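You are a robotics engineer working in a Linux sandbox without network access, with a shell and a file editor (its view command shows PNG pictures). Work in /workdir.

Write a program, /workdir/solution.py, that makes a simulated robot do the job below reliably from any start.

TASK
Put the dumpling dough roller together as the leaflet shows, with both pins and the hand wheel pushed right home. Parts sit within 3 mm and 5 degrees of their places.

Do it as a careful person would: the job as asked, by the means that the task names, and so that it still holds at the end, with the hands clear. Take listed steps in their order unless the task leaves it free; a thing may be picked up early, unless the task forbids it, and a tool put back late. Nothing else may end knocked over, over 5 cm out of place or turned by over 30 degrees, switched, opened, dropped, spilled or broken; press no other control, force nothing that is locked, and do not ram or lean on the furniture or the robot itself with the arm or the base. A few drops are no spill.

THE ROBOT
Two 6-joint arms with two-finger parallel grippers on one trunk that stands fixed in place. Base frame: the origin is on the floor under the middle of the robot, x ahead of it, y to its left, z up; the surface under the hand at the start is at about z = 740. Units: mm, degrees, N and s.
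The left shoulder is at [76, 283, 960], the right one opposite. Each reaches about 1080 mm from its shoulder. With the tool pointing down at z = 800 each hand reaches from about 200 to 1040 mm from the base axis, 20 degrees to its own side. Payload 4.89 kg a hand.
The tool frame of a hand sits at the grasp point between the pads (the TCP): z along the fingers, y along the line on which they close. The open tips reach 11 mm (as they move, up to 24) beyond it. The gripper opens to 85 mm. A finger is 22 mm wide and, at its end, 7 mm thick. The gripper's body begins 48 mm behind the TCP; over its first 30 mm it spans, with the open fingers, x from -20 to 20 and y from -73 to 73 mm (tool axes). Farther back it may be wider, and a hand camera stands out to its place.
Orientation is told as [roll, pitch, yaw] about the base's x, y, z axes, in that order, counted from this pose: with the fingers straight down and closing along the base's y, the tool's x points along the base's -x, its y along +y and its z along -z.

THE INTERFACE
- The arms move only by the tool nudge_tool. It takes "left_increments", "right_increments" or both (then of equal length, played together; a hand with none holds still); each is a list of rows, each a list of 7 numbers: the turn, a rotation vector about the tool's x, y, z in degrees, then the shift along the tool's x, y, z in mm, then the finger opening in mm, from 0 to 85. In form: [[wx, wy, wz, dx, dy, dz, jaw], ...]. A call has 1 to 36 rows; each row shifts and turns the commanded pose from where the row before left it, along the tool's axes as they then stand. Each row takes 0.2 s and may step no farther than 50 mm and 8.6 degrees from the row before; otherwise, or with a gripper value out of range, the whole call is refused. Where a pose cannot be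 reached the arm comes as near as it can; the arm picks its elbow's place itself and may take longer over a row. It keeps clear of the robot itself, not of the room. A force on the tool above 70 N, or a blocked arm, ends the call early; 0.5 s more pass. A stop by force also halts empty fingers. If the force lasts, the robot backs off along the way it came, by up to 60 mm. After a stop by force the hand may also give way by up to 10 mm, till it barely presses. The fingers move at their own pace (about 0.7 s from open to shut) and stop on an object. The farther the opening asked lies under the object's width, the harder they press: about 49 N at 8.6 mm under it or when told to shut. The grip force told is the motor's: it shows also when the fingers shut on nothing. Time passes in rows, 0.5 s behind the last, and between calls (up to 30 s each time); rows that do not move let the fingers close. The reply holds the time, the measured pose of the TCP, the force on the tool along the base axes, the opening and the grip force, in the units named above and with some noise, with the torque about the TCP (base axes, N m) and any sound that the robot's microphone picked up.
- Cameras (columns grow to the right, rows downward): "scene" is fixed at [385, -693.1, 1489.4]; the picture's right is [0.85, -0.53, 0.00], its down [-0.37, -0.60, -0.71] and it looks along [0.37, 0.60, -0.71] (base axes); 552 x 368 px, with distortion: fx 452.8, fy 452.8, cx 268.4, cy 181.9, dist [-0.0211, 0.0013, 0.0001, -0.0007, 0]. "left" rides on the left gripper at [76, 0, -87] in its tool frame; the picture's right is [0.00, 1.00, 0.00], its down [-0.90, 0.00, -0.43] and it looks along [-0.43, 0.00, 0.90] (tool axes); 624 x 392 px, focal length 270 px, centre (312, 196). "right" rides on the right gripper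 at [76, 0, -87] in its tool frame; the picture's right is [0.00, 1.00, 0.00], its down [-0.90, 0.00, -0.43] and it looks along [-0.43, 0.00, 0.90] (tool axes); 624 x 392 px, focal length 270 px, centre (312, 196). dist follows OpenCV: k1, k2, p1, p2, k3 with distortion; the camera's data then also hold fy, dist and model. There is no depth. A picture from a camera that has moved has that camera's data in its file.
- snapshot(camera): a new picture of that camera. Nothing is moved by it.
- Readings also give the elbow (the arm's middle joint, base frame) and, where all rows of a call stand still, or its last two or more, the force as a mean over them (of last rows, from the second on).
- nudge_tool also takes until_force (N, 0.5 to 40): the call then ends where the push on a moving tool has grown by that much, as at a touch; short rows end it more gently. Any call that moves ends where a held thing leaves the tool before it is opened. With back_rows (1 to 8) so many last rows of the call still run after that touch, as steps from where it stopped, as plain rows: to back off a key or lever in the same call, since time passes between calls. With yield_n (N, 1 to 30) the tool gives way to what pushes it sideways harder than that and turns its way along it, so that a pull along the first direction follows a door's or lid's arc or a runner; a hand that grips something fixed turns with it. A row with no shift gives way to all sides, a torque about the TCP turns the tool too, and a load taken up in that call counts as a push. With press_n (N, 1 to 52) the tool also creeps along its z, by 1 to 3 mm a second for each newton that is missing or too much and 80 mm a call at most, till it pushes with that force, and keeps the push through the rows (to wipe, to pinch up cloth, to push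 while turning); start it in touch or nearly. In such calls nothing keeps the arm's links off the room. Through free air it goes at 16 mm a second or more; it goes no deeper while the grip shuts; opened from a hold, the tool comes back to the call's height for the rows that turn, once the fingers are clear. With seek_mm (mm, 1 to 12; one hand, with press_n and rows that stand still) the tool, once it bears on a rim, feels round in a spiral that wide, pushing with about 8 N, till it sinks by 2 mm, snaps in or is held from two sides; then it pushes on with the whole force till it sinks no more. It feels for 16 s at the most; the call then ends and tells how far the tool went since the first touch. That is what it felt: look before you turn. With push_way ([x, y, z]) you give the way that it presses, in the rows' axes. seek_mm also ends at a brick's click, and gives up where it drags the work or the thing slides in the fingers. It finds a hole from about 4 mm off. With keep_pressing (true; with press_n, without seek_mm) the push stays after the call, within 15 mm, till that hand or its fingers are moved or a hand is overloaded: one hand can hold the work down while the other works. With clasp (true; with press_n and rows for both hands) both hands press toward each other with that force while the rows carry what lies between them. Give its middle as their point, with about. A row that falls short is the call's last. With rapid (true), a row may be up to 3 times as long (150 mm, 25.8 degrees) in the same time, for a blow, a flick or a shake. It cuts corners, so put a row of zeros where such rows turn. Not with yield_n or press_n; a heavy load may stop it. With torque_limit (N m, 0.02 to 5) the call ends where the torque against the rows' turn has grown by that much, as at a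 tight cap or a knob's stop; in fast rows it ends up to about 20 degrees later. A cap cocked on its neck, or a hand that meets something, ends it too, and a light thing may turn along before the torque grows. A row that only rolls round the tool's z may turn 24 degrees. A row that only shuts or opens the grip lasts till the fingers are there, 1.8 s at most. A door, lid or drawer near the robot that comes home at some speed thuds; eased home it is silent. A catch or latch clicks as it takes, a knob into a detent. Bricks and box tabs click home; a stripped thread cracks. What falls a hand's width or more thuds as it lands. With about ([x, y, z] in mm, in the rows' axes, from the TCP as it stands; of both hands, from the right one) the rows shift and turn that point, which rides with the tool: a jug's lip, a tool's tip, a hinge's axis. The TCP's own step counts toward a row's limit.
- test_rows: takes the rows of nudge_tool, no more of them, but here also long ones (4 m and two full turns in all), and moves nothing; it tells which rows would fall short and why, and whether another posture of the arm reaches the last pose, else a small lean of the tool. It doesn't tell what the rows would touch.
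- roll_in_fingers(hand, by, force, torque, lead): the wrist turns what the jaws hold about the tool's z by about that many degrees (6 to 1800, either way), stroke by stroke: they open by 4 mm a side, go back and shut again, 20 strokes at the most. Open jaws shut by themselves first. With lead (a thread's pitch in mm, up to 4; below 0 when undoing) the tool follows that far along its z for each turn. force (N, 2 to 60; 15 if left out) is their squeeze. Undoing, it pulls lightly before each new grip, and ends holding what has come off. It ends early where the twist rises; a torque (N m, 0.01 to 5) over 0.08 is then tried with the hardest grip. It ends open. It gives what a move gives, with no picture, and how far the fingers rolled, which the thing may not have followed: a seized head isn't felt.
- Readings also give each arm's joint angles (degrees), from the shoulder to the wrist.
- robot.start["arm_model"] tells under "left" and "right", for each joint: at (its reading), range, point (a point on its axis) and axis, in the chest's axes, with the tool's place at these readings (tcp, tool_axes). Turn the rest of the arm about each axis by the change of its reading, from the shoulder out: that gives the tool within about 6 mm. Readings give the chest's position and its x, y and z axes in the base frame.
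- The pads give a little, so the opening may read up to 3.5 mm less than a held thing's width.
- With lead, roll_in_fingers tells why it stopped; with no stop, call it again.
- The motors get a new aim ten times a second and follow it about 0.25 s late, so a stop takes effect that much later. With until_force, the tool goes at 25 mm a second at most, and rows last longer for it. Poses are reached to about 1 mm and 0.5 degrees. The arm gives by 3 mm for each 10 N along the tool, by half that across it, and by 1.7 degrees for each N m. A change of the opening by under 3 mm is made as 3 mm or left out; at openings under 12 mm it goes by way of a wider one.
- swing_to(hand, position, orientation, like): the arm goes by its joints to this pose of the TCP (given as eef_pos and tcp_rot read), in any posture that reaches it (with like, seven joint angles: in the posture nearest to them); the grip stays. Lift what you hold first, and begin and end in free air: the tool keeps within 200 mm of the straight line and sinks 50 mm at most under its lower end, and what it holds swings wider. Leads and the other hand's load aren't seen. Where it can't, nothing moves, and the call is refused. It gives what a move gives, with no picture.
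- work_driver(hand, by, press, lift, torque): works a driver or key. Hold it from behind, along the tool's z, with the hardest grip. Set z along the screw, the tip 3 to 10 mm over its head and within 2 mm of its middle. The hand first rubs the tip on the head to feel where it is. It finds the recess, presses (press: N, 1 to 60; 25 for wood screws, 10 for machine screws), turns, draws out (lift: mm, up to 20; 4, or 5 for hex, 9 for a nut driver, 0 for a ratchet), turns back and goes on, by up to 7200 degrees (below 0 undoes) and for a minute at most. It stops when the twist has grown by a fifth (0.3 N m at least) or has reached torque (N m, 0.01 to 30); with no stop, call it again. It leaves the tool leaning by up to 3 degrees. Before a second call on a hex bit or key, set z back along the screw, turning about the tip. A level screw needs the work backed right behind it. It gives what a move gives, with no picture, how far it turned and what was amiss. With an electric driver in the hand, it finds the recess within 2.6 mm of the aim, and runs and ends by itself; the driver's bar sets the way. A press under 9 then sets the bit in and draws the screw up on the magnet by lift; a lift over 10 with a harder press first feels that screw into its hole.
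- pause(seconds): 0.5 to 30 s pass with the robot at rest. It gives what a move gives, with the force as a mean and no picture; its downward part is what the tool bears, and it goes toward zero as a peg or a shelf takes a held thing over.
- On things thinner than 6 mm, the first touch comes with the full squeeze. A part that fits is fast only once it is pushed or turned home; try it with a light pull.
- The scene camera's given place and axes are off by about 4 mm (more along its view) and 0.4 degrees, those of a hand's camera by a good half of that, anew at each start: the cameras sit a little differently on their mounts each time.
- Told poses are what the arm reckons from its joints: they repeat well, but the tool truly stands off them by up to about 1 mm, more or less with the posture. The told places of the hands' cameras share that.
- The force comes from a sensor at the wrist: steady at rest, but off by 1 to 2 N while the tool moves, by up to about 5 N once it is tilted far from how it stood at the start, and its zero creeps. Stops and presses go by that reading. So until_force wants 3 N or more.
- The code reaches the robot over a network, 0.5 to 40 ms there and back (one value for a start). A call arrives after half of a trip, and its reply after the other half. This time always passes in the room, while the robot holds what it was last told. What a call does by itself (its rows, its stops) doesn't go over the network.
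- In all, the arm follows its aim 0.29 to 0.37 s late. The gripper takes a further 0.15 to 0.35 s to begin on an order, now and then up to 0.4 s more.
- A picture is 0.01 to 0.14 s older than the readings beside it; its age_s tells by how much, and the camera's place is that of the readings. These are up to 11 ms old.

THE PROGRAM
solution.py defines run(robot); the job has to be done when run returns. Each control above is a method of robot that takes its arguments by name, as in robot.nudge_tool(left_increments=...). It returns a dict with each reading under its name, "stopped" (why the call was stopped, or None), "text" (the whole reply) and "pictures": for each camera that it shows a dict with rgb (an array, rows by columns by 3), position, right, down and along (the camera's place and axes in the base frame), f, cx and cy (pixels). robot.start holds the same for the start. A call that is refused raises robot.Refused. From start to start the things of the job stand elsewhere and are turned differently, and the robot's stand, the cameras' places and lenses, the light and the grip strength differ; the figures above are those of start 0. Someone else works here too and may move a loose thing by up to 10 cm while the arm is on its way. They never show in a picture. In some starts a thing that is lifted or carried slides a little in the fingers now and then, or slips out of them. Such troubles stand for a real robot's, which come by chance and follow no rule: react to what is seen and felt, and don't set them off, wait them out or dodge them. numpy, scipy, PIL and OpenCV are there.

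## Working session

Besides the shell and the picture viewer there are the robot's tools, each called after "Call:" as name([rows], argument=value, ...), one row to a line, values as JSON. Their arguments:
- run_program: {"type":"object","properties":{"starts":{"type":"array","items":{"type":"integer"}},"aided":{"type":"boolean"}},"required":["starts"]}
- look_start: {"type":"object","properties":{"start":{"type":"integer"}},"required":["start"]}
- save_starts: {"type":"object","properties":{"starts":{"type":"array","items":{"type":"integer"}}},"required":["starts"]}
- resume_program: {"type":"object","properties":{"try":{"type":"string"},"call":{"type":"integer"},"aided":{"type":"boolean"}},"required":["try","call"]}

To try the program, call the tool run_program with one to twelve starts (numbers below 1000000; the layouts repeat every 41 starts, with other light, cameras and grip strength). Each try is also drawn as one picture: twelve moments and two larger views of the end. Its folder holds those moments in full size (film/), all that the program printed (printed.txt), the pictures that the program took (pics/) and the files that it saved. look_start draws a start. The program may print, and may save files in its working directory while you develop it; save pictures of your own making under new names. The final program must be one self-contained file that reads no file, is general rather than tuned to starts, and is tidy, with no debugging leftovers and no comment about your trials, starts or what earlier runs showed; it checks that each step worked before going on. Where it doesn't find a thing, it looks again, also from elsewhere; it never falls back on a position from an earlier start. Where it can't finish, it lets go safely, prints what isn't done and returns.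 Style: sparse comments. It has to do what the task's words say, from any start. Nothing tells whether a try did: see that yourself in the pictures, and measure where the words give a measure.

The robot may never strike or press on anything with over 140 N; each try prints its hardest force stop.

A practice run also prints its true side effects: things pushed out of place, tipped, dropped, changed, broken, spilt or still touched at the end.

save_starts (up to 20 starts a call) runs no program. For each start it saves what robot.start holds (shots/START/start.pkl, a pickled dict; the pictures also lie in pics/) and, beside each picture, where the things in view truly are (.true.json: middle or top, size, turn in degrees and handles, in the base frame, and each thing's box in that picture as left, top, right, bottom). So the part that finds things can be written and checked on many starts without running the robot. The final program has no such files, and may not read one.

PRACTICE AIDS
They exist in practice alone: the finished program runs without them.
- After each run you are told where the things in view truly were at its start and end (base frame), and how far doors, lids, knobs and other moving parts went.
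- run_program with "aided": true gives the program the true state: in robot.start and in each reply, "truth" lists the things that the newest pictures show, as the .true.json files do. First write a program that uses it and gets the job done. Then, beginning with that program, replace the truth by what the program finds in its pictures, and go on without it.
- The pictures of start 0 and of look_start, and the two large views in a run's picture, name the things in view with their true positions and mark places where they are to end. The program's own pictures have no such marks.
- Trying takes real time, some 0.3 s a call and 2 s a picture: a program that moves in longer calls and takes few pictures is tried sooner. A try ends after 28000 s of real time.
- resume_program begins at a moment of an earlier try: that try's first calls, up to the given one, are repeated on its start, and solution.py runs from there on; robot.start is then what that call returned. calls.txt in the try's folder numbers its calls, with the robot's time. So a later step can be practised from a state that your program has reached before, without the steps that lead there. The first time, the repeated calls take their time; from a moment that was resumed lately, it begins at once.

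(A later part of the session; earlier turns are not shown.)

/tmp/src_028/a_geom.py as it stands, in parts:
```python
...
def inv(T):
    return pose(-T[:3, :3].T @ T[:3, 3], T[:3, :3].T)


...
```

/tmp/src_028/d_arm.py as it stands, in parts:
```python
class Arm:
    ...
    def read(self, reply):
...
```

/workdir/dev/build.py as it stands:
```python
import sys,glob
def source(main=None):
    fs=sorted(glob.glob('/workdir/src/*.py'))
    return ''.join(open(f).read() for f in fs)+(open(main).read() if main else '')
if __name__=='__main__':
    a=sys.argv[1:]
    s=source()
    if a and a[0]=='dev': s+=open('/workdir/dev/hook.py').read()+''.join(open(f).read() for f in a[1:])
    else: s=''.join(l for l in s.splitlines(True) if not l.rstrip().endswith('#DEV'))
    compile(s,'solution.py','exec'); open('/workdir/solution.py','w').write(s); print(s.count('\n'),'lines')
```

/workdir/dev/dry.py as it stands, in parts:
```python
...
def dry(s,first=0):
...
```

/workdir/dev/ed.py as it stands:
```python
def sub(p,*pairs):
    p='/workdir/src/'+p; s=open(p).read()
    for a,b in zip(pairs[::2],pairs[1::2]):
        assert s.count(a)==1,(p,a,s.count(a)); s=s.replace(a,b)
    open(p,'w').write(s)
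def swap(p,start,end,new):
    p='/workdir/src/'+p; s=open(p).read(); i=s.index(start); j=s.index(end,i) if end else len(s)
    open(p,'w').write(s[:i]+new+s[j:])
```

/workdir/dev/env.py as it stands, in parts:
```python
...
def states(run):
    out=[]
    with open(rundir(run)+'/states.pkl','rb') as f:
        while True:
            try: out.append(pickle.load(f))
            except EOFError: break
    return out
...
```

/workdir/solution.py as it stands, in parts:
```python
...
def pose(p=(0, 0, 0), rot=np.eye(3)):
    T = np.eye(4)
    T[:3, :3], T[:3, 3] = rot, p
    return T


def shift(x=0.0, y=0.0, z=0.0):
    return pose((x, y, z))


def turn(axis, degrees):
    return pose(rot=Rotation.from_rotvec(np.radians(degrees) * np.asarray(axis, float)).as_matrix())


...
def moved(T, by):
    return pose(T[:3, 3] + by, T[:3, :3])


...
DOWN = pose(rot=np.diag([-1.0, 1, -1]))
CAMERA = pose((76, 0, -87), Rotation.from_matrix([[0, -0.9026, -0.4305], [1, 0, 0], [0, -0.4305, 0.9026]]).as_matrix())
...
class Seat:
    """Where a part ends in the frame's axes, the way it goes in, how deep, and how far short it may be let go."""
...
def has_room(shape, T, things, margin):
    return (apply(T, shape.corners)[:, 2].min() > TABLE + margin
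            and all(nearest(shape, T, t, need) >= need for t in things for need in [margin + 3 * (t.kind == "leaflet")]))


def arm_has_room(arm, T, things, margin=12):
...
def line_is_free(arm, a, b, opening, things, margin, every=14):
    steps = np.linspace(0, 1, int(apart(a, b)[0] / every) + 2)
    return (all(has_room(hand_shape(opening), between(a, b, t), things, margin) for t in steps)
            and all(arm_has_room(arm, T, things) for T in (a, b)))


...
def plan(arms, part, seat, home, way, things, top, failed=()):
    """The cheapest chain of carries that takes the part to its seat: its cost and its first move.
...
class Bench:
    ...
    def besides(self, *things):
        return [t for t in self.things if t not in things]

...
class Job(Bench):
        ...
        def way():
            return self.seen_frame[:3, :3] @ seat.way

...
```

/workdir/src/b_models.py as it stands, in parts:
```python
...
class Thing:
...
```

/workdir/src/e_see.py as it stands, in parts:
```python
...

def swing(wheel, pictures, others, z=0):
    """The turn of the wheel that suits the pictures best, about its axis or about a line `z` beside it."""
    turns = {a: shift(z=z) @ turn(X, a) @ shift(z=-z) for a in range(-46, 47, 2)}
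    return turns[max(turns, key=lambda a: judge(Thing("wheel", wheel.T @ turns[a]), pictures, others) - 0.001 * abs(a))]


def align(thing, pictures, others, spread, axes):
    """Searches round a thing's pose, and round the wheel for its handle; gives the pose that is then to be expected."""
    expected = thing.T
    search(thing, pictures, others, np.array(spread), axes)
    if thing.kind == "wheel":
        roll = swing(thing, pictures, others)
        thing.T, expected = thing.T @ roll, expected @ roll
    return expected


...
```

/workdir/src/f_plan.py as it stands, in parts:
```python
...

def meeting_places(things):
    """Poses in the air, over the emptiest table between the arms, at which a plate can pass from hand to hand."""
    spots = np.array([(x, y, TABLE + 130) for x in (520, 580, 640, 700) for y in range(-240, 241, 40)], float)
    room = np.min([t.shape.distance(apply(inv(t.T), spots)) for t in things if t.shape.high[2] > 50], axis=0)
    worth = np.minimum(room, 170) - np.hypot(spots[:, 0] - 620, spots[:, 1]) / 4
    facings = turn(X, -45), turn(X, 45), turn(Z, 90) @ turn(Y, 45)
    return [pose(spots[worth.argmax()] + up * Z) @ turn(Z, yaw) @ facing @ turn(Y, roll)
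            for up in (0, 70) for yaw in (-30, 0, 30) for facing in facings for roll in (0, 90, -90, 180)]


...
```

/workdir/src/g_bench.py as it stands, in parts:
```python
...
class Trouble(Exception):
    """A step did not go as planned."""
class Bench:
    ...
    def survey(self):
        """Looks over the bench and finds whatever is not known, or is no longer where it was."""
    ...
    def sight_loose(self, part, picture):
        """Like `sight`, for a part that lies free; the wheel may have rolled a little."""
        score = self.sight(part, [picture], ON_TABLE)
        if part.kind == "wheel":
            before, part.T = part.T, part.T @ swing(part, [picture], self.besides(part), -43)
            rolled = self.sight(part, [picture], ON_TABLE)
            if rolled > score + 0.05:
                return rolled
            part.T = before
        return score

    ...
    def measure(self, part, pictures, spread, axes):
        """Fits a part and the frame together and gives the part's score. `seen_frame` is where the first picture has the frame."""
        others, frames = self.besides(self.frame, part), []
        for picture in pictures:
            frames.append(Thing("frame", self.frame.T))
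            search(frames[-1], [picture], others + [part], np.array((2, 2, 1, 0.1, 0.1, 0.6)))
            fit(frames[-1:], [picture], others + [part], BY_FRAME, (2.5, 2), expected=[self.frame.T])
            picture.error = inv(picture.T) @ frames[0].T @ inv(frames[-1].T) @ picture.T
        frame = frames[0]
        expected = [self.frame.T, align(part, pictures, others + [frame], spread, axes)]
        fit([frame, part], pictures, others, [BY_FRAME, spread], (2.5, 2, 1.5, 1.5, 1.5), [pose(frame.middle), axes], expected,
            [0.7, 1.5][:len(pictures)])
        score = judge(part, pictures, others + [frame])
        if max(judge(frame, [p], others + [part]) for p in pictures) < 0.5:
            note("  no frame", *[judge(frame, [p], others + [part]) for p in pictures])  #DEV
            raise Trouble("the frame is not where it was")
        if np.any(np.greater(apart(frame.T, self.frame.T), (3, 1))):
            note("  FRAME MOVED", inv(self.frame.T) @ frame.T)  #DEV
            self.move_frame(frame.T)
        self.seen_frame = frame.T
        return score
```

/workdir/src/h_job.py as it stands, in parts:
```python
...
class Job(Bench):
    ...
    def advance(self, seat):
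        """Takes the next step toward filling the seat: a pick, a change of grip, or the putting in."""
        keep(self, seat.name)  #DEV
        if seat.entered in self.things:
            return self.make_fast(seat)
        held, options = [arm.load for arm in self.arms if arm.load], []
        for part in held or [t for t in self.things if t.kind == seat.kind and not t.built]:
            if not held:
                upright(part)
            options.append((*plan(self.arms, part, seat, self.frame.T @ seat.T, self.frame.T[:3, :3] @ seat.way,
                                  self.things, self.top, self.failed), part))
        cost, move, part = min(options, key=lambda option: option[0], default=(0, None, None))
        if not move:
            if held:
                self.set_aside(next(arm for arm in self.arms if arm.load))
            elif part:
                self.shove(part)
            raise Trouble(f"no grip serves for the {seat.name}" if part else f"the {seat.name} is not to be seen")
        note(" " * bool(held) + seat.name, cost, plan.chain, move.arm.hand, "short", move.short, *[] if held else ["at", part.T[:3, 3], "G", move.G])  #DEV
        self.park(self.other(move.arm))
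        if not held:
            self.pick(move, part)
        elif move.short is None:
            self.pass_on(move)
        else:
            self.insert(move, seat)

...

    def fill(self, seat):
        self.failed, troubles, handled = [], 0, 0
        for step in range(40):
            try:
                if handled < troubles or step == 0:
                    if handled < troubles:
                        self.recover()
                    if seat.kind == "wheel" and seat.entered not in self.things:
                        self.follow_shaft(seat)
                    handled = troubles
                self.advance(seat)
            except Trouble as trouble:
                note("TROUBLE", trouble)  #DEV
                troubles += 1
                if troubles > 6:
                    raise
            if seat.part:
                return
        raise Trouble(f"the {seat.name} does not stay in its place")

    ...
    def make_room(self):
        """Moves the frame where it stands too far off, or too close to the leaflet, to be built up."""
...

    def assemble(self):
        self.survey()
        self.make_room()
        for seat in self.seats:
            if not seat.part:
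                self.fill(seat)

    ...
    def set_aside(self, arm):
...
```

```bash
cd /workdir; cat > /tmp/e3.py <<'E'
exec(open('/workdir/dev/ed.py').read())
sub('f_plan.py','''def meeting_places(things):''','''def teeters(roller, board):
    """Whether a roller lies along an edge of the board, where a jolt would set it rolling."""
    T = inv(board.T) @ roller.T
    beyond = np.abs(T[:2, 3]) - board.shape.high[:2]
    return abs(beyond.max()) < 8 and abs(T[beyond.argmax(), 0]) < 0.35


def meeting_places(things):''')
sub('h_job.py','''    def fill(self, seat):
''','''    def fill(self, seat, fetch_only=False):
''','''            if seat.part:
                return
        raise Trouble(f"the {seat.name} does not stay''','''            if seat.part or fetch_only and any(arm.load for arm in self.arms):
                return
        raise Trouble(f"the {seat.name} does not stay''','''    def assemble(self):
        self.survey()
        self.make_room()
''','''    def secure_rollers(self):
        """Lays a roller that teeters on a board's edge on the open table until its turn comes."""
        boards = [t for t in self.things if "board" in t.kind]
        for seat in (seat for seat in self.seats if seat.kind in ("square", "plain")):
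            if any(teeters(t, board) for t in self.things if t.kind == seat.kind for board in boards):
                with contextlib.suppress(Trouble):
                    self.fill(seat, fetch_only=True)
                    self.set_aside(next(arm for arm in self.arms if arm.load))

    def assemble(self):
        self.survey()
        self.make_room()
        self.secure_rollers()
''')
sub('g_bench.py','for p in pictures) < 0.5:','for p in pictures) < 0.44:')
E
python3 /tmp/e3.py; sed -n 70,120p dev/dry.py; ls dev/worlds | tr '\n' ' '
cat > /tmp/r3.py <<'E'
exec(open('/workdir/dev/env.py').read())
for f in sorted(glob.glob('/workdir/dev/worlds/*.pkl')):
    th,top=pickle.load(open(f,'rb')); th=[Thing(*t) for t in th]
    for t in th:
        if t.kind in('plain','square') and any(teeters(t,b) for b in th if 'board' in b.kind): print(f,t.kind,t.T[:3,3])
E
python3 /tmp/r3.py; timeout 400 python3 dev/dry.py -v 16 | head -20 | cut -c1-160
```

```text
        try: Job.drag_frame(s,arm,tools)
        finally: R.picking=None
    def pass_on(s,move): R.stop=move.target,-Z; R.part=move.arm.load; Job.pass_on(s,move)
    def insert(s,move,seat): R.stop=move.target,s.frame.T[:3,:3]@seat.way; R.part=move.arm.load; Job.insert(s,move,seat)
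    def inspect(s,seat,watchers):
        part=seat.entered
        if seat.way[2]<-.5: part.T=s.frame.T@seat.fitting(inv(s.frame.T)@part.T)
        s.true=part.T
        try: return Job.inspect(s,seat,watchers)
        finally: s.true=None
    def post(s,*a):
        ok=Job.post(s,*a)
        if not ok: LOG.append(f'{CUR[0]}: no eye')
        return ok
class Pose(np.ndarray):
    def __new__(c,a): return np.asarray(a).view(c)
    def __bool__(s): return True
def dry(s,first=0):
    global R,J
    R=Sim(); R.picking=R.part=None; R.seating=False; R.width=0; J=R.job=Dry(R); J.things,J.top=layout(s); LOG.clear(); t0=time.time()
    for t in J.things: t.score=.8
    globals().get('TWEAK',lambda J:0)(J)
    if first==0 or first==14: J.make_room()
    for k,seat in enumerate(J.seats):
        if first==14: break
        parts=[t for t in J.things if t.kind==seat.kind and not t.built]
        if not parts: LOG.append('unseen '+seat.kind); continue
        try:
            if k>=first: J.fill(seat)
        except Trouble as e: pass
        if not seat.part:
            p=next((a.load for a in J.arms if a.load),parts[0]); p.T=J.frame.T@seat.T; p.built=True
            for a in J.arms:
                a.load=None; a.aim=a.pose=shift(450,520*a.side,1060)@DOWN
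    print(s,untwist(J.frame.T)[[0,1,5]].round(),f'{time.time()-t0:.0f}s','; '.join(dict.fromkeys(LOG)),flush=True)
if __name__=='__main__' and sys.argv[0].endswith('dry.py'):
    first=[int(a[2:]) for a in sys.argv[1:] if a.startswith('-f')]
    for s in [int(a) for a in sys.argv[1:] if a.isdigit()]: dry(s,*first)
0.pkl 1.pkl 10.pkl 11.pkl 12.pkl 13.pkl 14.pkl 15.pkl 17.pkl 2.pkl 21.pkl 23.pkl 3.pkl 34.pkl 35.pkl 36.pkl 39.pkl 4.pkl 5.pkl 6.pkl 7.pkl 9.pkl /workdir/dev/worlds/10.pkl plain [847.17 250.63 768.28]
awkward [0.55 0.17 3.06 0.   0.   0.01 0.   1.3 ]
flour tray 0.55 r0 r0 right short 0 at [ 640.  -290.   759.5] G [-11.    0.   16.5   0.  180.    0. ]
  pick 1.0 0.8 [0. 0. 0. 0. 0. 0.]
  lifted 0.0 [0. 0. 0.]
 flour tray 0.0 r0 r0 right short 0
  share 1.0
  in hand 1.0 [0. 0. 0. 0.] 0.97 [0. 0. 0. 0.] 0.94 [0. 0. 0. 0.]
  in 0.0 0 [0. 0. 0.] [0. 0. 0. 0. 0. 0.]
  share 0.86
  seated [1.0] [0. 0. 0. 0. 0. 0.]
low block on the gear side 2.66 l0 l0 left short 16 at [627. 315. 755.] G [   0.     0.    22.5  127.3 -127.3    0. ]
  pick 1.0 0.8 [0. 0. 0. 0. 0. 0.]
  lifted 0.0 [0. 0. 0.]
 low block on the gear side 2.06 l0 l0 left short 16
  share 1.0
  in hand 1.0 [-0.  0.  0. -0.] 0.97 [-0.  0.  0. -0.] 0.94 [-0.  0.  0. -0.]
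  in 16.0 16 [0. 0. 0.] [ 0. -0. 16. -0. -0.  0.]
  share 0.99
  posted [ 91.76 158.94  49.18] [-0.44 -0.9   0.  ]
  seated [1.0] [0. 0. 0. 0. 0. 0.]
Traceback (most recent call last):
  File "/workdir/dev/dry.py", line 107, in <module>
    for s in [int(a) for a in sys.argv[1:] if a.isdigit()]: dry(s,*first)
                                                            ~~~^^^^^^^^^^
  File "/workdir/dev/dry.py", line 98, in dry
    if k>=first: J.fill(seat)
                 ~~~~~~^^^^^^
  File "/workdir/src/h_job.py", line 322, in fill
    self.advance(seat)
    ~~~~~~~~~~~~^^^^^^
  File "/workdir/src/h_job.py", line 300, in advance
    self.insert(move, seat)
    ~~~~~~~~~~~^^^^^^^^^^^^
  File "/workdir/dev/dry.py", line 73, in insert
    def insert(s,move,seat): R.stop=move.target,s.frame.T[:3,:3]@seat.way; R.part=move.arm.load; Job.insert(s,move,seat)
                                                                                                 ~~~~~~~~~~^^^^^^^^^^^^^
  File "/workdir/src/h_job.py", line 198, in insert
    self.make_fast(seat, watchers)
    ~~~~~~~~~~~~~~^^^^^^^^^^^^^^^^
  File "/workdir/src/h_job.py", line 226, in make_fast
    short = self.inspect(seat, watchers)
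  File "/workdir/dev/dry.py", line 76, in inspect
    if seat.way[2]<-.5: part.T=s.frame.T@seat.fitting(inv(s.frame.T)@part.T)
                                         ~~~~~~~~~~~~^^^^^^^^^^^^^^^^^^^^^^^
  File "/workdir/src/f_plan.py", line 22, in fitting
    return pose(self.T[:3, 3], (swing(T[:3, :3] @ axis, axis) @ T)[:3, :3])
                                ~~~~~^^^^^^^^^^^^^^^^^^^^^^^^
TypeError: swing() missing 1 required positional argument: 'others'
```

```bash
cd /workdir; cat > /tmp/e4.py <<'E'
exec(open('/workdir/dev/ed.py').read())
sub('e_see.py','def swing(wheel,','def best_roll(wheel,','roll = swing(thing,','roll = best_roll(thing,')
sub('g_bench.py','part.T @ swing(part,','part.T @ best_roll(part,')
E
python3 /tmp/e4.py; sed -i 's/    if first==0 or first==14: J.make_room()/    if first==0 or first==14: J.make_room()\n    if first==0: J.secure_rollers()/' dev/dry.py
python3 - <<'E'
exec(open('/workdir/dev/env.py').read())
st=states('032_start16')[0]; pickle.dump(([(t['kind'],t['T']) for t in st['things']],st['top']),open('/workdir/dev/worlds/16.pkl','wb'))
E
python3 dev/build.py; cat > dev/lint.py <<'E'
import ast,collections,re
s=open('/workdir/solution.py').read(); t=ast.parse(s)
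names=[n.name for n in t.body if isinstance(n,(ast.FunctionDef,ast.ClassDef))]
for n in t.body:
    if isinstance(n,ast.Assign): names+=[x.id for g in n.targets for x in ast.walk(g) if isinstance(x,ast.Name)]
    if isinstance(n,(ast.Import,ast.ImportFrom)): names+=[a.asname or a.name for a in n.names]
print('dups',[k for k,v in collections.Counter(names).items() if v>1])
meth=[m.name for n in t.body if isinstance(n,ast.ClassDef) for m in n.body if isinstance(m,ast.FunctionDef) and not m.name.startswith('__')]
print('unused',[k for k in names+meth if len(re.findall(r'\b%s\b'%k,s))<2 and k!='run'])
for f in ast.walk(t):
    if isinstance(f,ast.FunctionDef):
        st={x.id for x in ast.walk(f) if isinstance(x,ast.Name) and isinstance(x.ctx,ast.Store)}|{a.arg for a in f.args.args}; ld={x.id for x in ast.walk(f) if isinstance(x,ast.Name) and isinstance(x.ctx,ast.Load)}
        if st-ld-{'_','self'}: print(f.name,st-ld-{'_','self'})
print('long',sum(len(l)>140 for l in s.split('\n')),max(map(len,s.split('\n'))), 'dev words',re.findall(r'DEV|note\(|keep\(|pickle|open\(',s))
E
python3 dev/lint.py; (timeout 500 python3 dev/dry.py 16 &  timeout 500 python3 dev/dry.py 10; wait) | cut -c1-500
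```

```text
2086 lines
dups []
unused []
advance {'cost'}
long 11 164 dev words []
Traceback (most recent call last):
  File "/workdir/dev/dry.py", line 108, in <module>
    for s in [int(a) for a in sys.argv[1:] if a.isdigit()]: dry(s,*first)
                                                            ~~~^^^^^^^^^^
  File "/workdir/dev/dry.py", line 99, in dry
    if k>=first: J.fill(seat)
                 ~~~~~~^^^^^^
  File "/workdir/src/h_job.py", line 322, in fill
    self.advance(seat)
    ~~~~~~~~~~~~^^^^^^
  File "/workdir/src/h_job.py", line 296, in advance
    self.pick(move, part)
    ~~~~~~~~~^^^^^^^^^^^^
  File "/workdir/dev/dry.py", line 66, in pick
    try: Job.pick(s,move,part)
         ~~~~~~~~^^^^^^^^^^^^^
  File "/workdir/src/h_job.py", line 17, in pick
    score = self.sight(part, [picture], (2,) * 6) if giver.load else self.sight_loose(part, picture)
                                                                     ~~~~~~~~~~~~~~~~^^^^^^^^^^^^^^^
  File "/workdir/src/g_bench.py", line 206, in sight_loose
    before, part.T = part.T, part.T @ best_roll(part, [picture], self.besides(part), -43)
                                      ~~~~~~~~~^^^^^^^^^^^^^^^^^^^^^^^^^^^^^^^^^^^^^^^^^^
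  File "/workdir/src/e_see.py", line 265, in best_roll
    return turns[max(turns, key=lambda a: judge(Thing("wheel", wheel.T @ turns[a]), pictures, others) - 0.001 * abs(a))]
                 ~~~^^^^^^^^^^^^^^^^^^^^^^^^^^^^^^^^^^^^^^^^^^^^^^^^^^^^^^^^^^^^^^^^^^^^^^^^^^^^^^^^^^^^^^^^^^^^^^^^^^^
  File "/workdir/src/e_see.py", line 265, in <lambda>
    return turns[max(turns, key=lambda a: judge(Thing("wheel", wheel.T @ turns[a]), pictures, others) - 0.001 * abs(a))]
                                          ~~~~~^^^^^^^^^^^^^^^^^^^^^^^^^^^^^^^^^^^^^^^^^^^^^^^^^^^^^^
  File "/workdir/src/e_see.py", line 234, in judge
    seen = picture.edges(thing, others)
           ^^^^^^^^^^^^^
AttributeError: 'Thing' object has no attribute 'edges'
Traceback (most recent call last):
  File "/workdir/dev/dry.py", line 108, in <module>
    for s in [int(a) for a in sys.argv[1:] if a.isdigit()]: dry(s,*first)
                                                            ~~~^^^^^^^^^^
  File "/workdir/dev/dry.py", line 99, in dry
    if k>=first: J.fill(seat)
                 ~~~~~~^^^^^^
  File "/workdir/src/h_job.py", line 322, in fill
    self.advance(seat)
    ~~~~~~~~~~~~^^^^^^
  File "/workdir/src/h_job.py", line 296, in advance
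    self.pick(move, part)
    ~~~~~~~~~^^^^^^^^^^^^
  File "/workdir/dev/dry.py", line 66, in pick
    try: Job.pick(s,move,part)
         ~~~~~~~~^^^^^^^^^^^^^
  File "/workdir/src/h_job.py", line 17, in pick
    score = self.sight(part, [picture], (2,) * 6) if giver.load else self.sight_loose(part, picture)
                                                                     ~~~~~~~~~~~~~~~~^^^^^^^^^^^^^^^
  File "/workdir/src/g_bench.py", line 206, in sight_loose
    before, part.T = part.T, part.T @ best_roll(part, [picture], self.besides(part), -43)
                                      ~~~~~~~~~^^^^^^^^^^^^^^^^^^^^^^^^^^^^^^^^^^^^^^^^^^
  File "/workdir/src/e_see.py", line 265, in best_roll
    return turns[max(turns, key=lambda a: judge(Thing("wheel", wheel.T @ turns[a]), pictures, others) - 0.001 * abs(a))]
                 ~~~^^^^^^^^^^^^^^^^^^^^^^^^^^^^^^^^^^^^^^^^^^^^^^^^^^^^^^^^^^^^^^^^^^^^^^^^^^^^^^^^^^^^^^^^^^^^^^^^^^^
  File "/workdir/src/e_see.py", line 265, in <lambda>
    return turns[max(turns, key=lambda a: judge(Thing("wheel", wheel.T @ turns[a]), pictures, others) - 0.001 * abs(a))]
                                          ~~~~~^^^^^^^^^^^^^^^^^^^^^^^^^^^^^^^^^^^^^^^^^^^^^^^^^^^^^^
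  File "/workdir/src/e_see.py", line 234, in judge
    seen = picture.edges(thing, others)
           ^^^^^^^^^^^^^
AttributeError: 'Thing' object has no attribute 'edges'
```

```bash
cd /workdir; python3 - <<'E'
s=open('dev/dry.py').read()
if 'sight_loose' not in s: open('dev/dry.py','w').write(s.replace("    true=None\n","    def sight_loose(s,*a): return 1.\n    true=None\n"))
exec(open('/workdir/dev/ed.py').read())
sub('h_job.py','        cost, move, part = min(options, key=lambda option: option[0], default=(0, None, None))','        _, move, part = min(options, key=lambda option: option[0], default=(0, None, None))','seat.name, cost, plan.chain','seat.name, _, plan.chain')
E
python3 dev/build.py; python3 dev/lint.py; timeout 60 python3 -u dev/dry.py -v 16 2>&1 | head -8 | cut -c1-160; awk 'length>140' solution.py
```

```text
2086 lines
dups []
unused []
long 11 164 dev words []
awkward [0.55 0.16 0.85 0.   0.02 0.01 0.   1.3 ]
plain roller 0.85 l0 l0 left short 0 at [898.21 304.2  767.87] G [-15.   0.  11.   0. 180.   0.]
  pick 1.0 0.8 [0. 0. 0. 0. 0. 0.]
  lifted 0.0 [0. 0. 0.]
flour tray 0.55 r2 r0 right short 0 at [ 639.54 -290.27  759.6 ] G [-11.    0.   16.5   0.  180.    0. ]
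  pick 1.0 0.8 [0. 0. 0. 0. 0. 0.]
  lifted 0.0 [0. 0. 0.]
 flour tray 0.0 r2 r0 right short 0
            *pair("pin", "pin", -9.4, 134.8, Y, 83, (0, 6, 12, 20, 28, 36)), Seat("green plate", "green", (0, 30.1, 109), shorts=slides[:3]),
            Seat("yellow plate", "yellow", (0, -30.1, 109), shorts=slides[:3]), Seat("hand wheel", "wheel", (WHEEL_ON_SHAFT, 0, 71.2), -X, 25.5, (0, 4, 8, 11, 13))]
                way = [between(a, b, t) for a, b in ((T, corner), (corner, top)) for t in np.linspace(0, 1, int(apart(a, b)[0] / 25) + 2)[1:]]
        if arm_has_room(arm, poses[k], things + rivals, 30) and has_room(hand, poses[k], things, 25) and has_room(hand, poses[k], rivals, 45):
            room = min(np.linalg.norm(walls - T[:2, 3], axis=1).min(), cv2.pointPolygonTest(top.astype(np.float32), tuple(T[:2, 3]), True) - 30)
                      for tilt in (0, 20, 40) for bearing in range(0, 360 if tilt else 1, 45) for roll in range(0, 360, 45 if tilt else 15)])
            if line_is_free(arm, T, moved(T, by), 0, things, 1.5) and line_is_free(arm, moved(T, by), moved(T, by + 40 * Z), 0, things, 1.5):
        options = [(arm.chain.strain(way @ G).max() + angle(G[:3, 2], -Z) / 30 - ((way[0] @ G - way[0]) * (goal - way[0]))[:2, 3].sum() / 6000,
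                T = shift(x + dx, (y + dy) * arm.side, 1130) @ turn(Z, (yaw + dyaw) * arm.side) @ turn(Y, -pitch) @ DOWN @ pose(-CAMERA[:3, 3])
            if tried or not any(self.sees_frame(a) and unseen(marks, apply(a.pose, CAMERA[:3, 3]), self.besides(part)) < 0.8 for a in watchers):
        arm.go(moved(arm.aim, (TABLE - 5 - apply(arm.pose @ arm.hold, part.shape.corners)[:, 2].min()) * Z), until_force=4, step=10, free=False)
```

```bash
cd /workdir; sed -n 1,24p solution.py; grep -n '#' solution.py | cut -c1-170; grep -n -i 'start\b\|layout\|trial\|practice\|truth' solution.py | grep '"""\|#' ; cat src/d_arm.py; sed -n 1,45p src/f_plan.py; grep -n "" src/f_plan.py | awk 'length>146' | cut -d: -f1 | while read n; do sed -n "$((n-1)),$((n+1))p" src/f_plan.py; echo --; done
```

```text
"""Assembles the dumpling dough roller with two arms and their hand cameras."""
import contextlib
import functools
import itertools
from collections import Counter

import cv2
import numpy as np
from scipy import ndimage
from scipy.spatial import ConvexHull
from scipy.spatial.transform import Rotation

X, Y, Z = np.eye(3)
HANDS = ("left", "right")


# ---------------------------------------------------------------- poses

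def unit(v):
    return v / np.maximum(np.linalg.norm(v, axis=-1, keepdims=True), 1e-9)


def pose(p=(0, 0, 0), rot=np.eye(3)):
    T = np.eye(4)
17:# ---------------------------------------------------------------- poses
81:# ---------------------------------------------------------------- shapes
139:        # an edge of one solid is an edge of the union unless a neighbour continues it flush or buries it
192:# ---------------------------------------------------------------- the parts, each turned as it is built in
193:# Frame axes: x toward the hand wheel, y away from the label, z up.
311:# ---------------------------------------------------------------- arms and hands
497:# ---------------------------------------------------------------- pictures
646:# ---------------------------------------------------------------- fitting models to pictures
771:# ---------------------------------------------------------------- searching
996:# ---------------------------------------------------------------- seats and grips
1111:        # a plate that lies flat is pinched by a strip, with one finger in the window
1118:# ---------------------------------------------------------------- room to move
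1215:# ---------------------------------------------------------------- choosing arms and grips
1466:# ---------------------------------------------------------------- knowing the bench
1697:# ---------------------------------------------------------------- the job
1847:                    # the hand has little room between the posts, so it keeps its planned lean
1930:            # the wheel takes its roller along, so it is pushed hardly farther than its place


class Arm:
    """One arm. `aim` is where its tool stands when nothing pushes on it; rows are reckoned from there."""

    def __init__(self, robot, hand):
        self.robot, self.hand = robot, hand
        self.side = 1 if hand == "left" else -1
        self.chain = Chain(np.add(robot.start["chest position"], (60, 420 * self.side, 0)))
        self.mount, self.skew, self.calibrated = np.eye(4), np.eye(4), False
        self.tone = table_tone(robot.start["pictures"][hand]["rgb"])
        self.read(robot.start)
        self.aim, self.jaw = self.pose, 85.0
        self.load, self.hold, self.grip, self.rest, self.trail = None, None, None, None, None

    def read(self, reply):
        def get(name):
            return np.array(reply[f"{self.hand}_{name}"], float)

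        self.told = pose(get("eef_pos"), Rotation.from_euler("xyz", get("tcp_rot"), degrees=True).as_matrix()) @ DOWN
        self.pose = self.told @ self.skew
        self.force, self.width, self.stopped = get("wrist_force"), float(get("width")), reply["stopped"]
        self.stopped = self.stopped or "out of reach" in reply["text"]
        for line in reply["text"].split("\n"):  #DEV
            if line.startswith("heard"): note("  TEXT", line[:200])  #DEV

    def look(self):
        """Takes a picture; from then on the tool's pose is reckoned as that picture has it."""
        picture = Picture(self.robot.snapshot(camera=self.hand)["pictures"][self.hand], self)
        self.skew = inv(self.told) @ picture.tool
        self.aim, self.pose = self.aim @ inv(self.pose) @ picture.tool, picture.tool
        if self.load:
            self.load.T = self.pose @ self.hold
        return picture

    def bodies(self, T=None):
        """The hand and the arm as things, with the tool at T or where it is."""
        T = self.pose if T is None else T
        found, q = [Thing("hand", T, hand_shape(self.width))], self.chain.joints(T)
        if np.isfinite(q).all():
            centres, radii = self.chain.balls(q)
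            ball = unit(np.delete(box(*[(-1, 0, 1)] * 3), 13, axis=0))
            limbs = [np.vstack([centres[k] + radii[k] * ball for k in ends]) for ends in ((0, 7), (8, 11), (12, 15), (16, 17))]
            limbs.append(np.vstack([end + UPPER_ARM_GUARD * ball for end in self.chain.upper_arm(q)[[0, -1]]]))
            found.append(Thing("arm", np.eye(4), Shape(limbs, spacing=40.0)))
        return found

    def rows(self, track):
        return {f"{self.hand}_increments": [np.r_[np.roll(untwist(inv(a) @ b), 3), self.jaw].tolist() for a, b in zip(track, track[1:])]}

    def can_follow(self, poses):
        try:
            return "fall short" not in self.robot.test_rows(**self.rows([self.aim] + poses[::-(len(poses) // 36 + 1)][::-1]))["text"]
        except self.robot.Refused:
            return False

    def go(self, *poses, jaw=None, step=45.0, rest=1, free=True, **options):
        """Moves along straight lines through the poses. False where the move was stopped or fell short."""
        self.jaw = float(np.clip(self.jaw if jaw is None else jaw, 0, 85))
        track = [self.aim]
        for goal in poses:
            start = track[-1]
            mm, degrees = apart(start, goal)
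            n = int(max(mm / step, degrees / min(8.0, step / 3))) + 1
            track += [between(start, goal, (k + 1) / n) for k in range(n)]
        if poses and apart(*track[-2:])[0] > 15:
            track.insert(-1, between(*track[-2:], 0.75))
        track += track[-1:] * rest
        for k in range(0, len(track) - 1, 36):
            part = track[k:k + 37]
            self.read(self.robot.nudge_tool(**self.rows(part), **options))
            mm, degrees = apart(part[-1], self.pose)
            if self.stopped or free and (mm > 15 or degrees > 6):
                self.aim = self.pose
                return False
        self.aim = track[-1]
        if free:
            self.aim = between(self.aim, self.pose, 0.5 if mm < 1.5 and degrees < 1 else 1)
        return True

    def feel(self, way, width):
        """Presses lightly along `way` and feels round for the opening."""
        self.read(self.robot.nudge_tool(**self.rows([self.aim] * 3), press_n=8, seek_mm=width, push_way=(way @ self.pose[:3, :3]).tolist()))
        self.aim = self.pose

    def sweep(self, start, goal):
        """The poses on the way that turns every joint evenly."""
        a, b = self.chain.joints(start), self.chain.joints(goal)
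        if not np.isfinite(a + b).all():
            return [between(start, goal, t) for t in np.linspace(0, 1, 12)[1:]]
        n = int(max(apart(start, goal)[0] / 36, np.abs(a - b).max() / 7, apart(start, goal)[1] / 7)) + 1
        return [self.chain.tool(q) for q in np.linspace(a, b, n + 1)[1:-1]] + [goal]


# ---------------------------------------------------------------- seats and grips

POST_TOP, POSTS_WIDTH, WHEEL_ON_SHAFT, HOVER = 146.7, 75.8, 85.0, 8.0
FURNITURE = ("leaflet", "left board", "right board")


class Seat:
    """Where a part ends in the frame's axes, the way it goes in, how deep, and how far short it may be let go."""

    def __init__(self, name, kind, at, way=-Z, depth=None, shorts=(0,)):
        self.name, self.kind, self.T, self.way, self.shorts = name, kind, pose(at), way, shorts
        self.depth = depth or POST_TOP - at[2] - SHAPES[kind].low[2]
        self.travel, self.part, self.entered = self.depth + HOVER, None, None

    def fitting(self, T):
        """The pose in the seat that is nearest to T."""
        if self.kind in SYMMETRIES:
            return min((self.T @ S for S in SYMMETRIES[self.kind]), key=lambda home: apart(home, T)[1])
        axis = Y if self.kind == "pin" else X
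        return pose(self.T[:3, 3], (swing(T[:3, :3] @ axis, axis) @ T)[:3, :3])


def seats():
    def pair(name, kind, y, z, *args, **options):
        return [Seat(f"{name} on the {side} side", kind, (x, y, z), *args, **options) for side, x in (("gear", -56.2), ("wheel", 56.2))]

    slides = (0, 4, 8, 12, 16, 20, 25)
    return [Seat("flour tray", "tray", (0, 0, 20)), *pair("low block", "low", 0, 63.7, shorts=slides),
            Seat("square-ended roller", "square", (0, 0, 71.2)), *pair("tall block", "tall", 0, 93.7, shorts=slides[:3]),
            Seat("plain roller", "plain", (0, 0, 115.2)), *pair("drilled block", "drilled", 0, 130.7, shorts=slides[:4]),
            *pair("pin", "pin", -9.4, 134.8, Y, 83, (0, 6, 12, 20, 28, 36)), Seat("green plate", "green", (0, 30.1, 109), shorts=slides[:3]),
            Seat("yellow plate", "yellow", (0, -30.1, 109), shorts=slides[:3]), Seat("hand wheel", "wheel", (WHEEL_ON_SHAFT, 0, 71.2), -X, 25.5, (0, 4, 8, 11, 13))]


def ways_round(kind):
    """The turns of a part that leave it right in its seat, each with a cost."""
    if kind in ("plain", "pin"):
        return [(turn(X if kind == "plain" else Y, a), 0) for a in range(-60, 61, 20)]
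    if kind in ("square", "wheel"):
        return [(turn(X, a), 2.0 * (kind == "wheel" and a != 0)) for a in (0, 90, 180, 270)]
    return [(S, 0) for S in SYMMETRIES[kind]]


            *pair("pin", "pin", -9.4, 134.8, Y, 83, (0, 6, 12, 20, 28, 36)), Seat("green plate", "green", (0, 30.1, 109), shorts=slides[:3]),
            Seat("yellow plate", "yellow", (0, -30.1, 109), shorts=slides[:3]), Seat("hand wheel", "wheel", (WHEEL_ON_SHAFT, 0, 71.2), -X, 25.5, (0, 4, 8, 11, 13))]

--
                break
            room = min(np.linalg.norm(walls - T[:2, 3], axis=1).min(), cv2.pointPolygonTest(top.astype(np.float32), tuple(T[:2, 3]), True) - 30)
            if far >= 30:
--
            continue
        options = [(arm.chain.strain(way @ G).max() + angle(G[:3, 2], -Z) / 30 - ((way[0] @ G - way[0]) * (goal - way[0]))[:2, 3].sum() / 6000,
                    arm, way @ G) for arm in arms for G in holds]
--
```

```bash
cd /workdir; cp solution.py /tmp/before.py; python3 - <<'E'
import glob
R=[('''(0, 6, 12, 20, 28, 36)), Seat("green plate"''','''(0, 6, 12, 20, 28, 36)),\n            Seat("green plate"'''),
('''(0, -30.1, 109), shorts=slides[:3]), Seat("hand wheel"''','''(0, -30.1, 109), shorts=slides[:3]),\n            Seat("hand wheel"'''),
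('''for a, b in ((T, corner), (corner, top)) for t in''','''for a, b in ((T, corner), (corner, top))\n                       for t in'''),
('''        if arm_has_room(arm, poses[k], things + rivals, 30) and has_room(hand, poses[k], things, 25) and has_room(hand, poses[k], rivals, 45):''','''        if (arm_has_room(arm, poses[k], things + rivals, 30)\n                and has_room(hand, poses[k], things, 25) and has_room(hand, poses[k], rivals, 45)):'''),
('''axis=1).min(), cv2.pointPolygonTest(top.astype(np.float32), tuple''','''axis=1).min(),\n                       cv2.pointPolygonTest(top.astype(np.float32), tuple'''),
('''for bearing in range(0, 360 if tilt else 1, 45) for roll''','''for bearing in range(0, 360 if tilt else 1, 45)\n                      for roll'''),
('''            if line_is_free(arm, T, moved(T, by), 0, things, 1.5) and line_is_free(arm, moved(T, by), moved(T, by + 40 * Z), 0, things, 1.5):''','''            if (line_is_free(arm, T, moved(T, by), 0, things, 1.5)\n                    and line_is_free(arm, moved(T, by), moved(T, by + 40 * Z), 0, things, 1.5)):'''),
('''-Z) / 30 - ((way[0] @ G - way[0]) * (goal - way[0]))[:2, 3].sum() / 6000,\n                    arm, way @ G) for''','''-Z) / 30\n                    - ((way[0] @ G - way[0]) * (goal - way[0]))[:2, 3].sum() / 6000, arm, way @ G) for'''),
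('''                T = shift(x + dx, (y + dy) * arm.side, 1130) @ turn(Z, (yaw + dyaw) * arm.side) @ turn(Y, -pitch) @ DOWN @ pose(-CAMERA[:3, 3])''','''                T = (shift(x + dx, (y + dy) * arm.side, 1130) @ turn(Z, (yaw + dyaw) * arm.side) @ turn(Y, -pitch)\n                     @ DOWN @ pose(-CAMERA[:3, 3]))'''),
('''self.besides(part)) < 0.8 for a in watchers):''','''self.besides(part)) < 0.8\n                                for a in watchers):'''),
('''[:, 2].min()) * Z), until_force=4, step=10, free=False)''','''[:, 2].min()) * Z),\n               until_force=4, step=10, free=False)''')]
for a,b in R:
    hit=[f for f in glob.glob('src/*.py') if a in open(f).read()]; assert len(hit)==1,(a,hit)
    s=open(hit[0]).read(); assert s.count(a)==1; open(hit[0],'w').write(s.replace(a,b))
E
python3 dev/build.py; python3 dev/lint.py; python3 -c "
import ast;print('same code:',ast.dump(ast.parse(open('/tmp/before.py').read()))==ast.dump(ast.parse(open('solution.py').read())))"
md5sum solution.py
```

```text
2096 lines
dups []
unused []
long 0 140 dev words []
same code: True
1c2585a02ae33a2d9aadd3e8c770623f  solution.py
```

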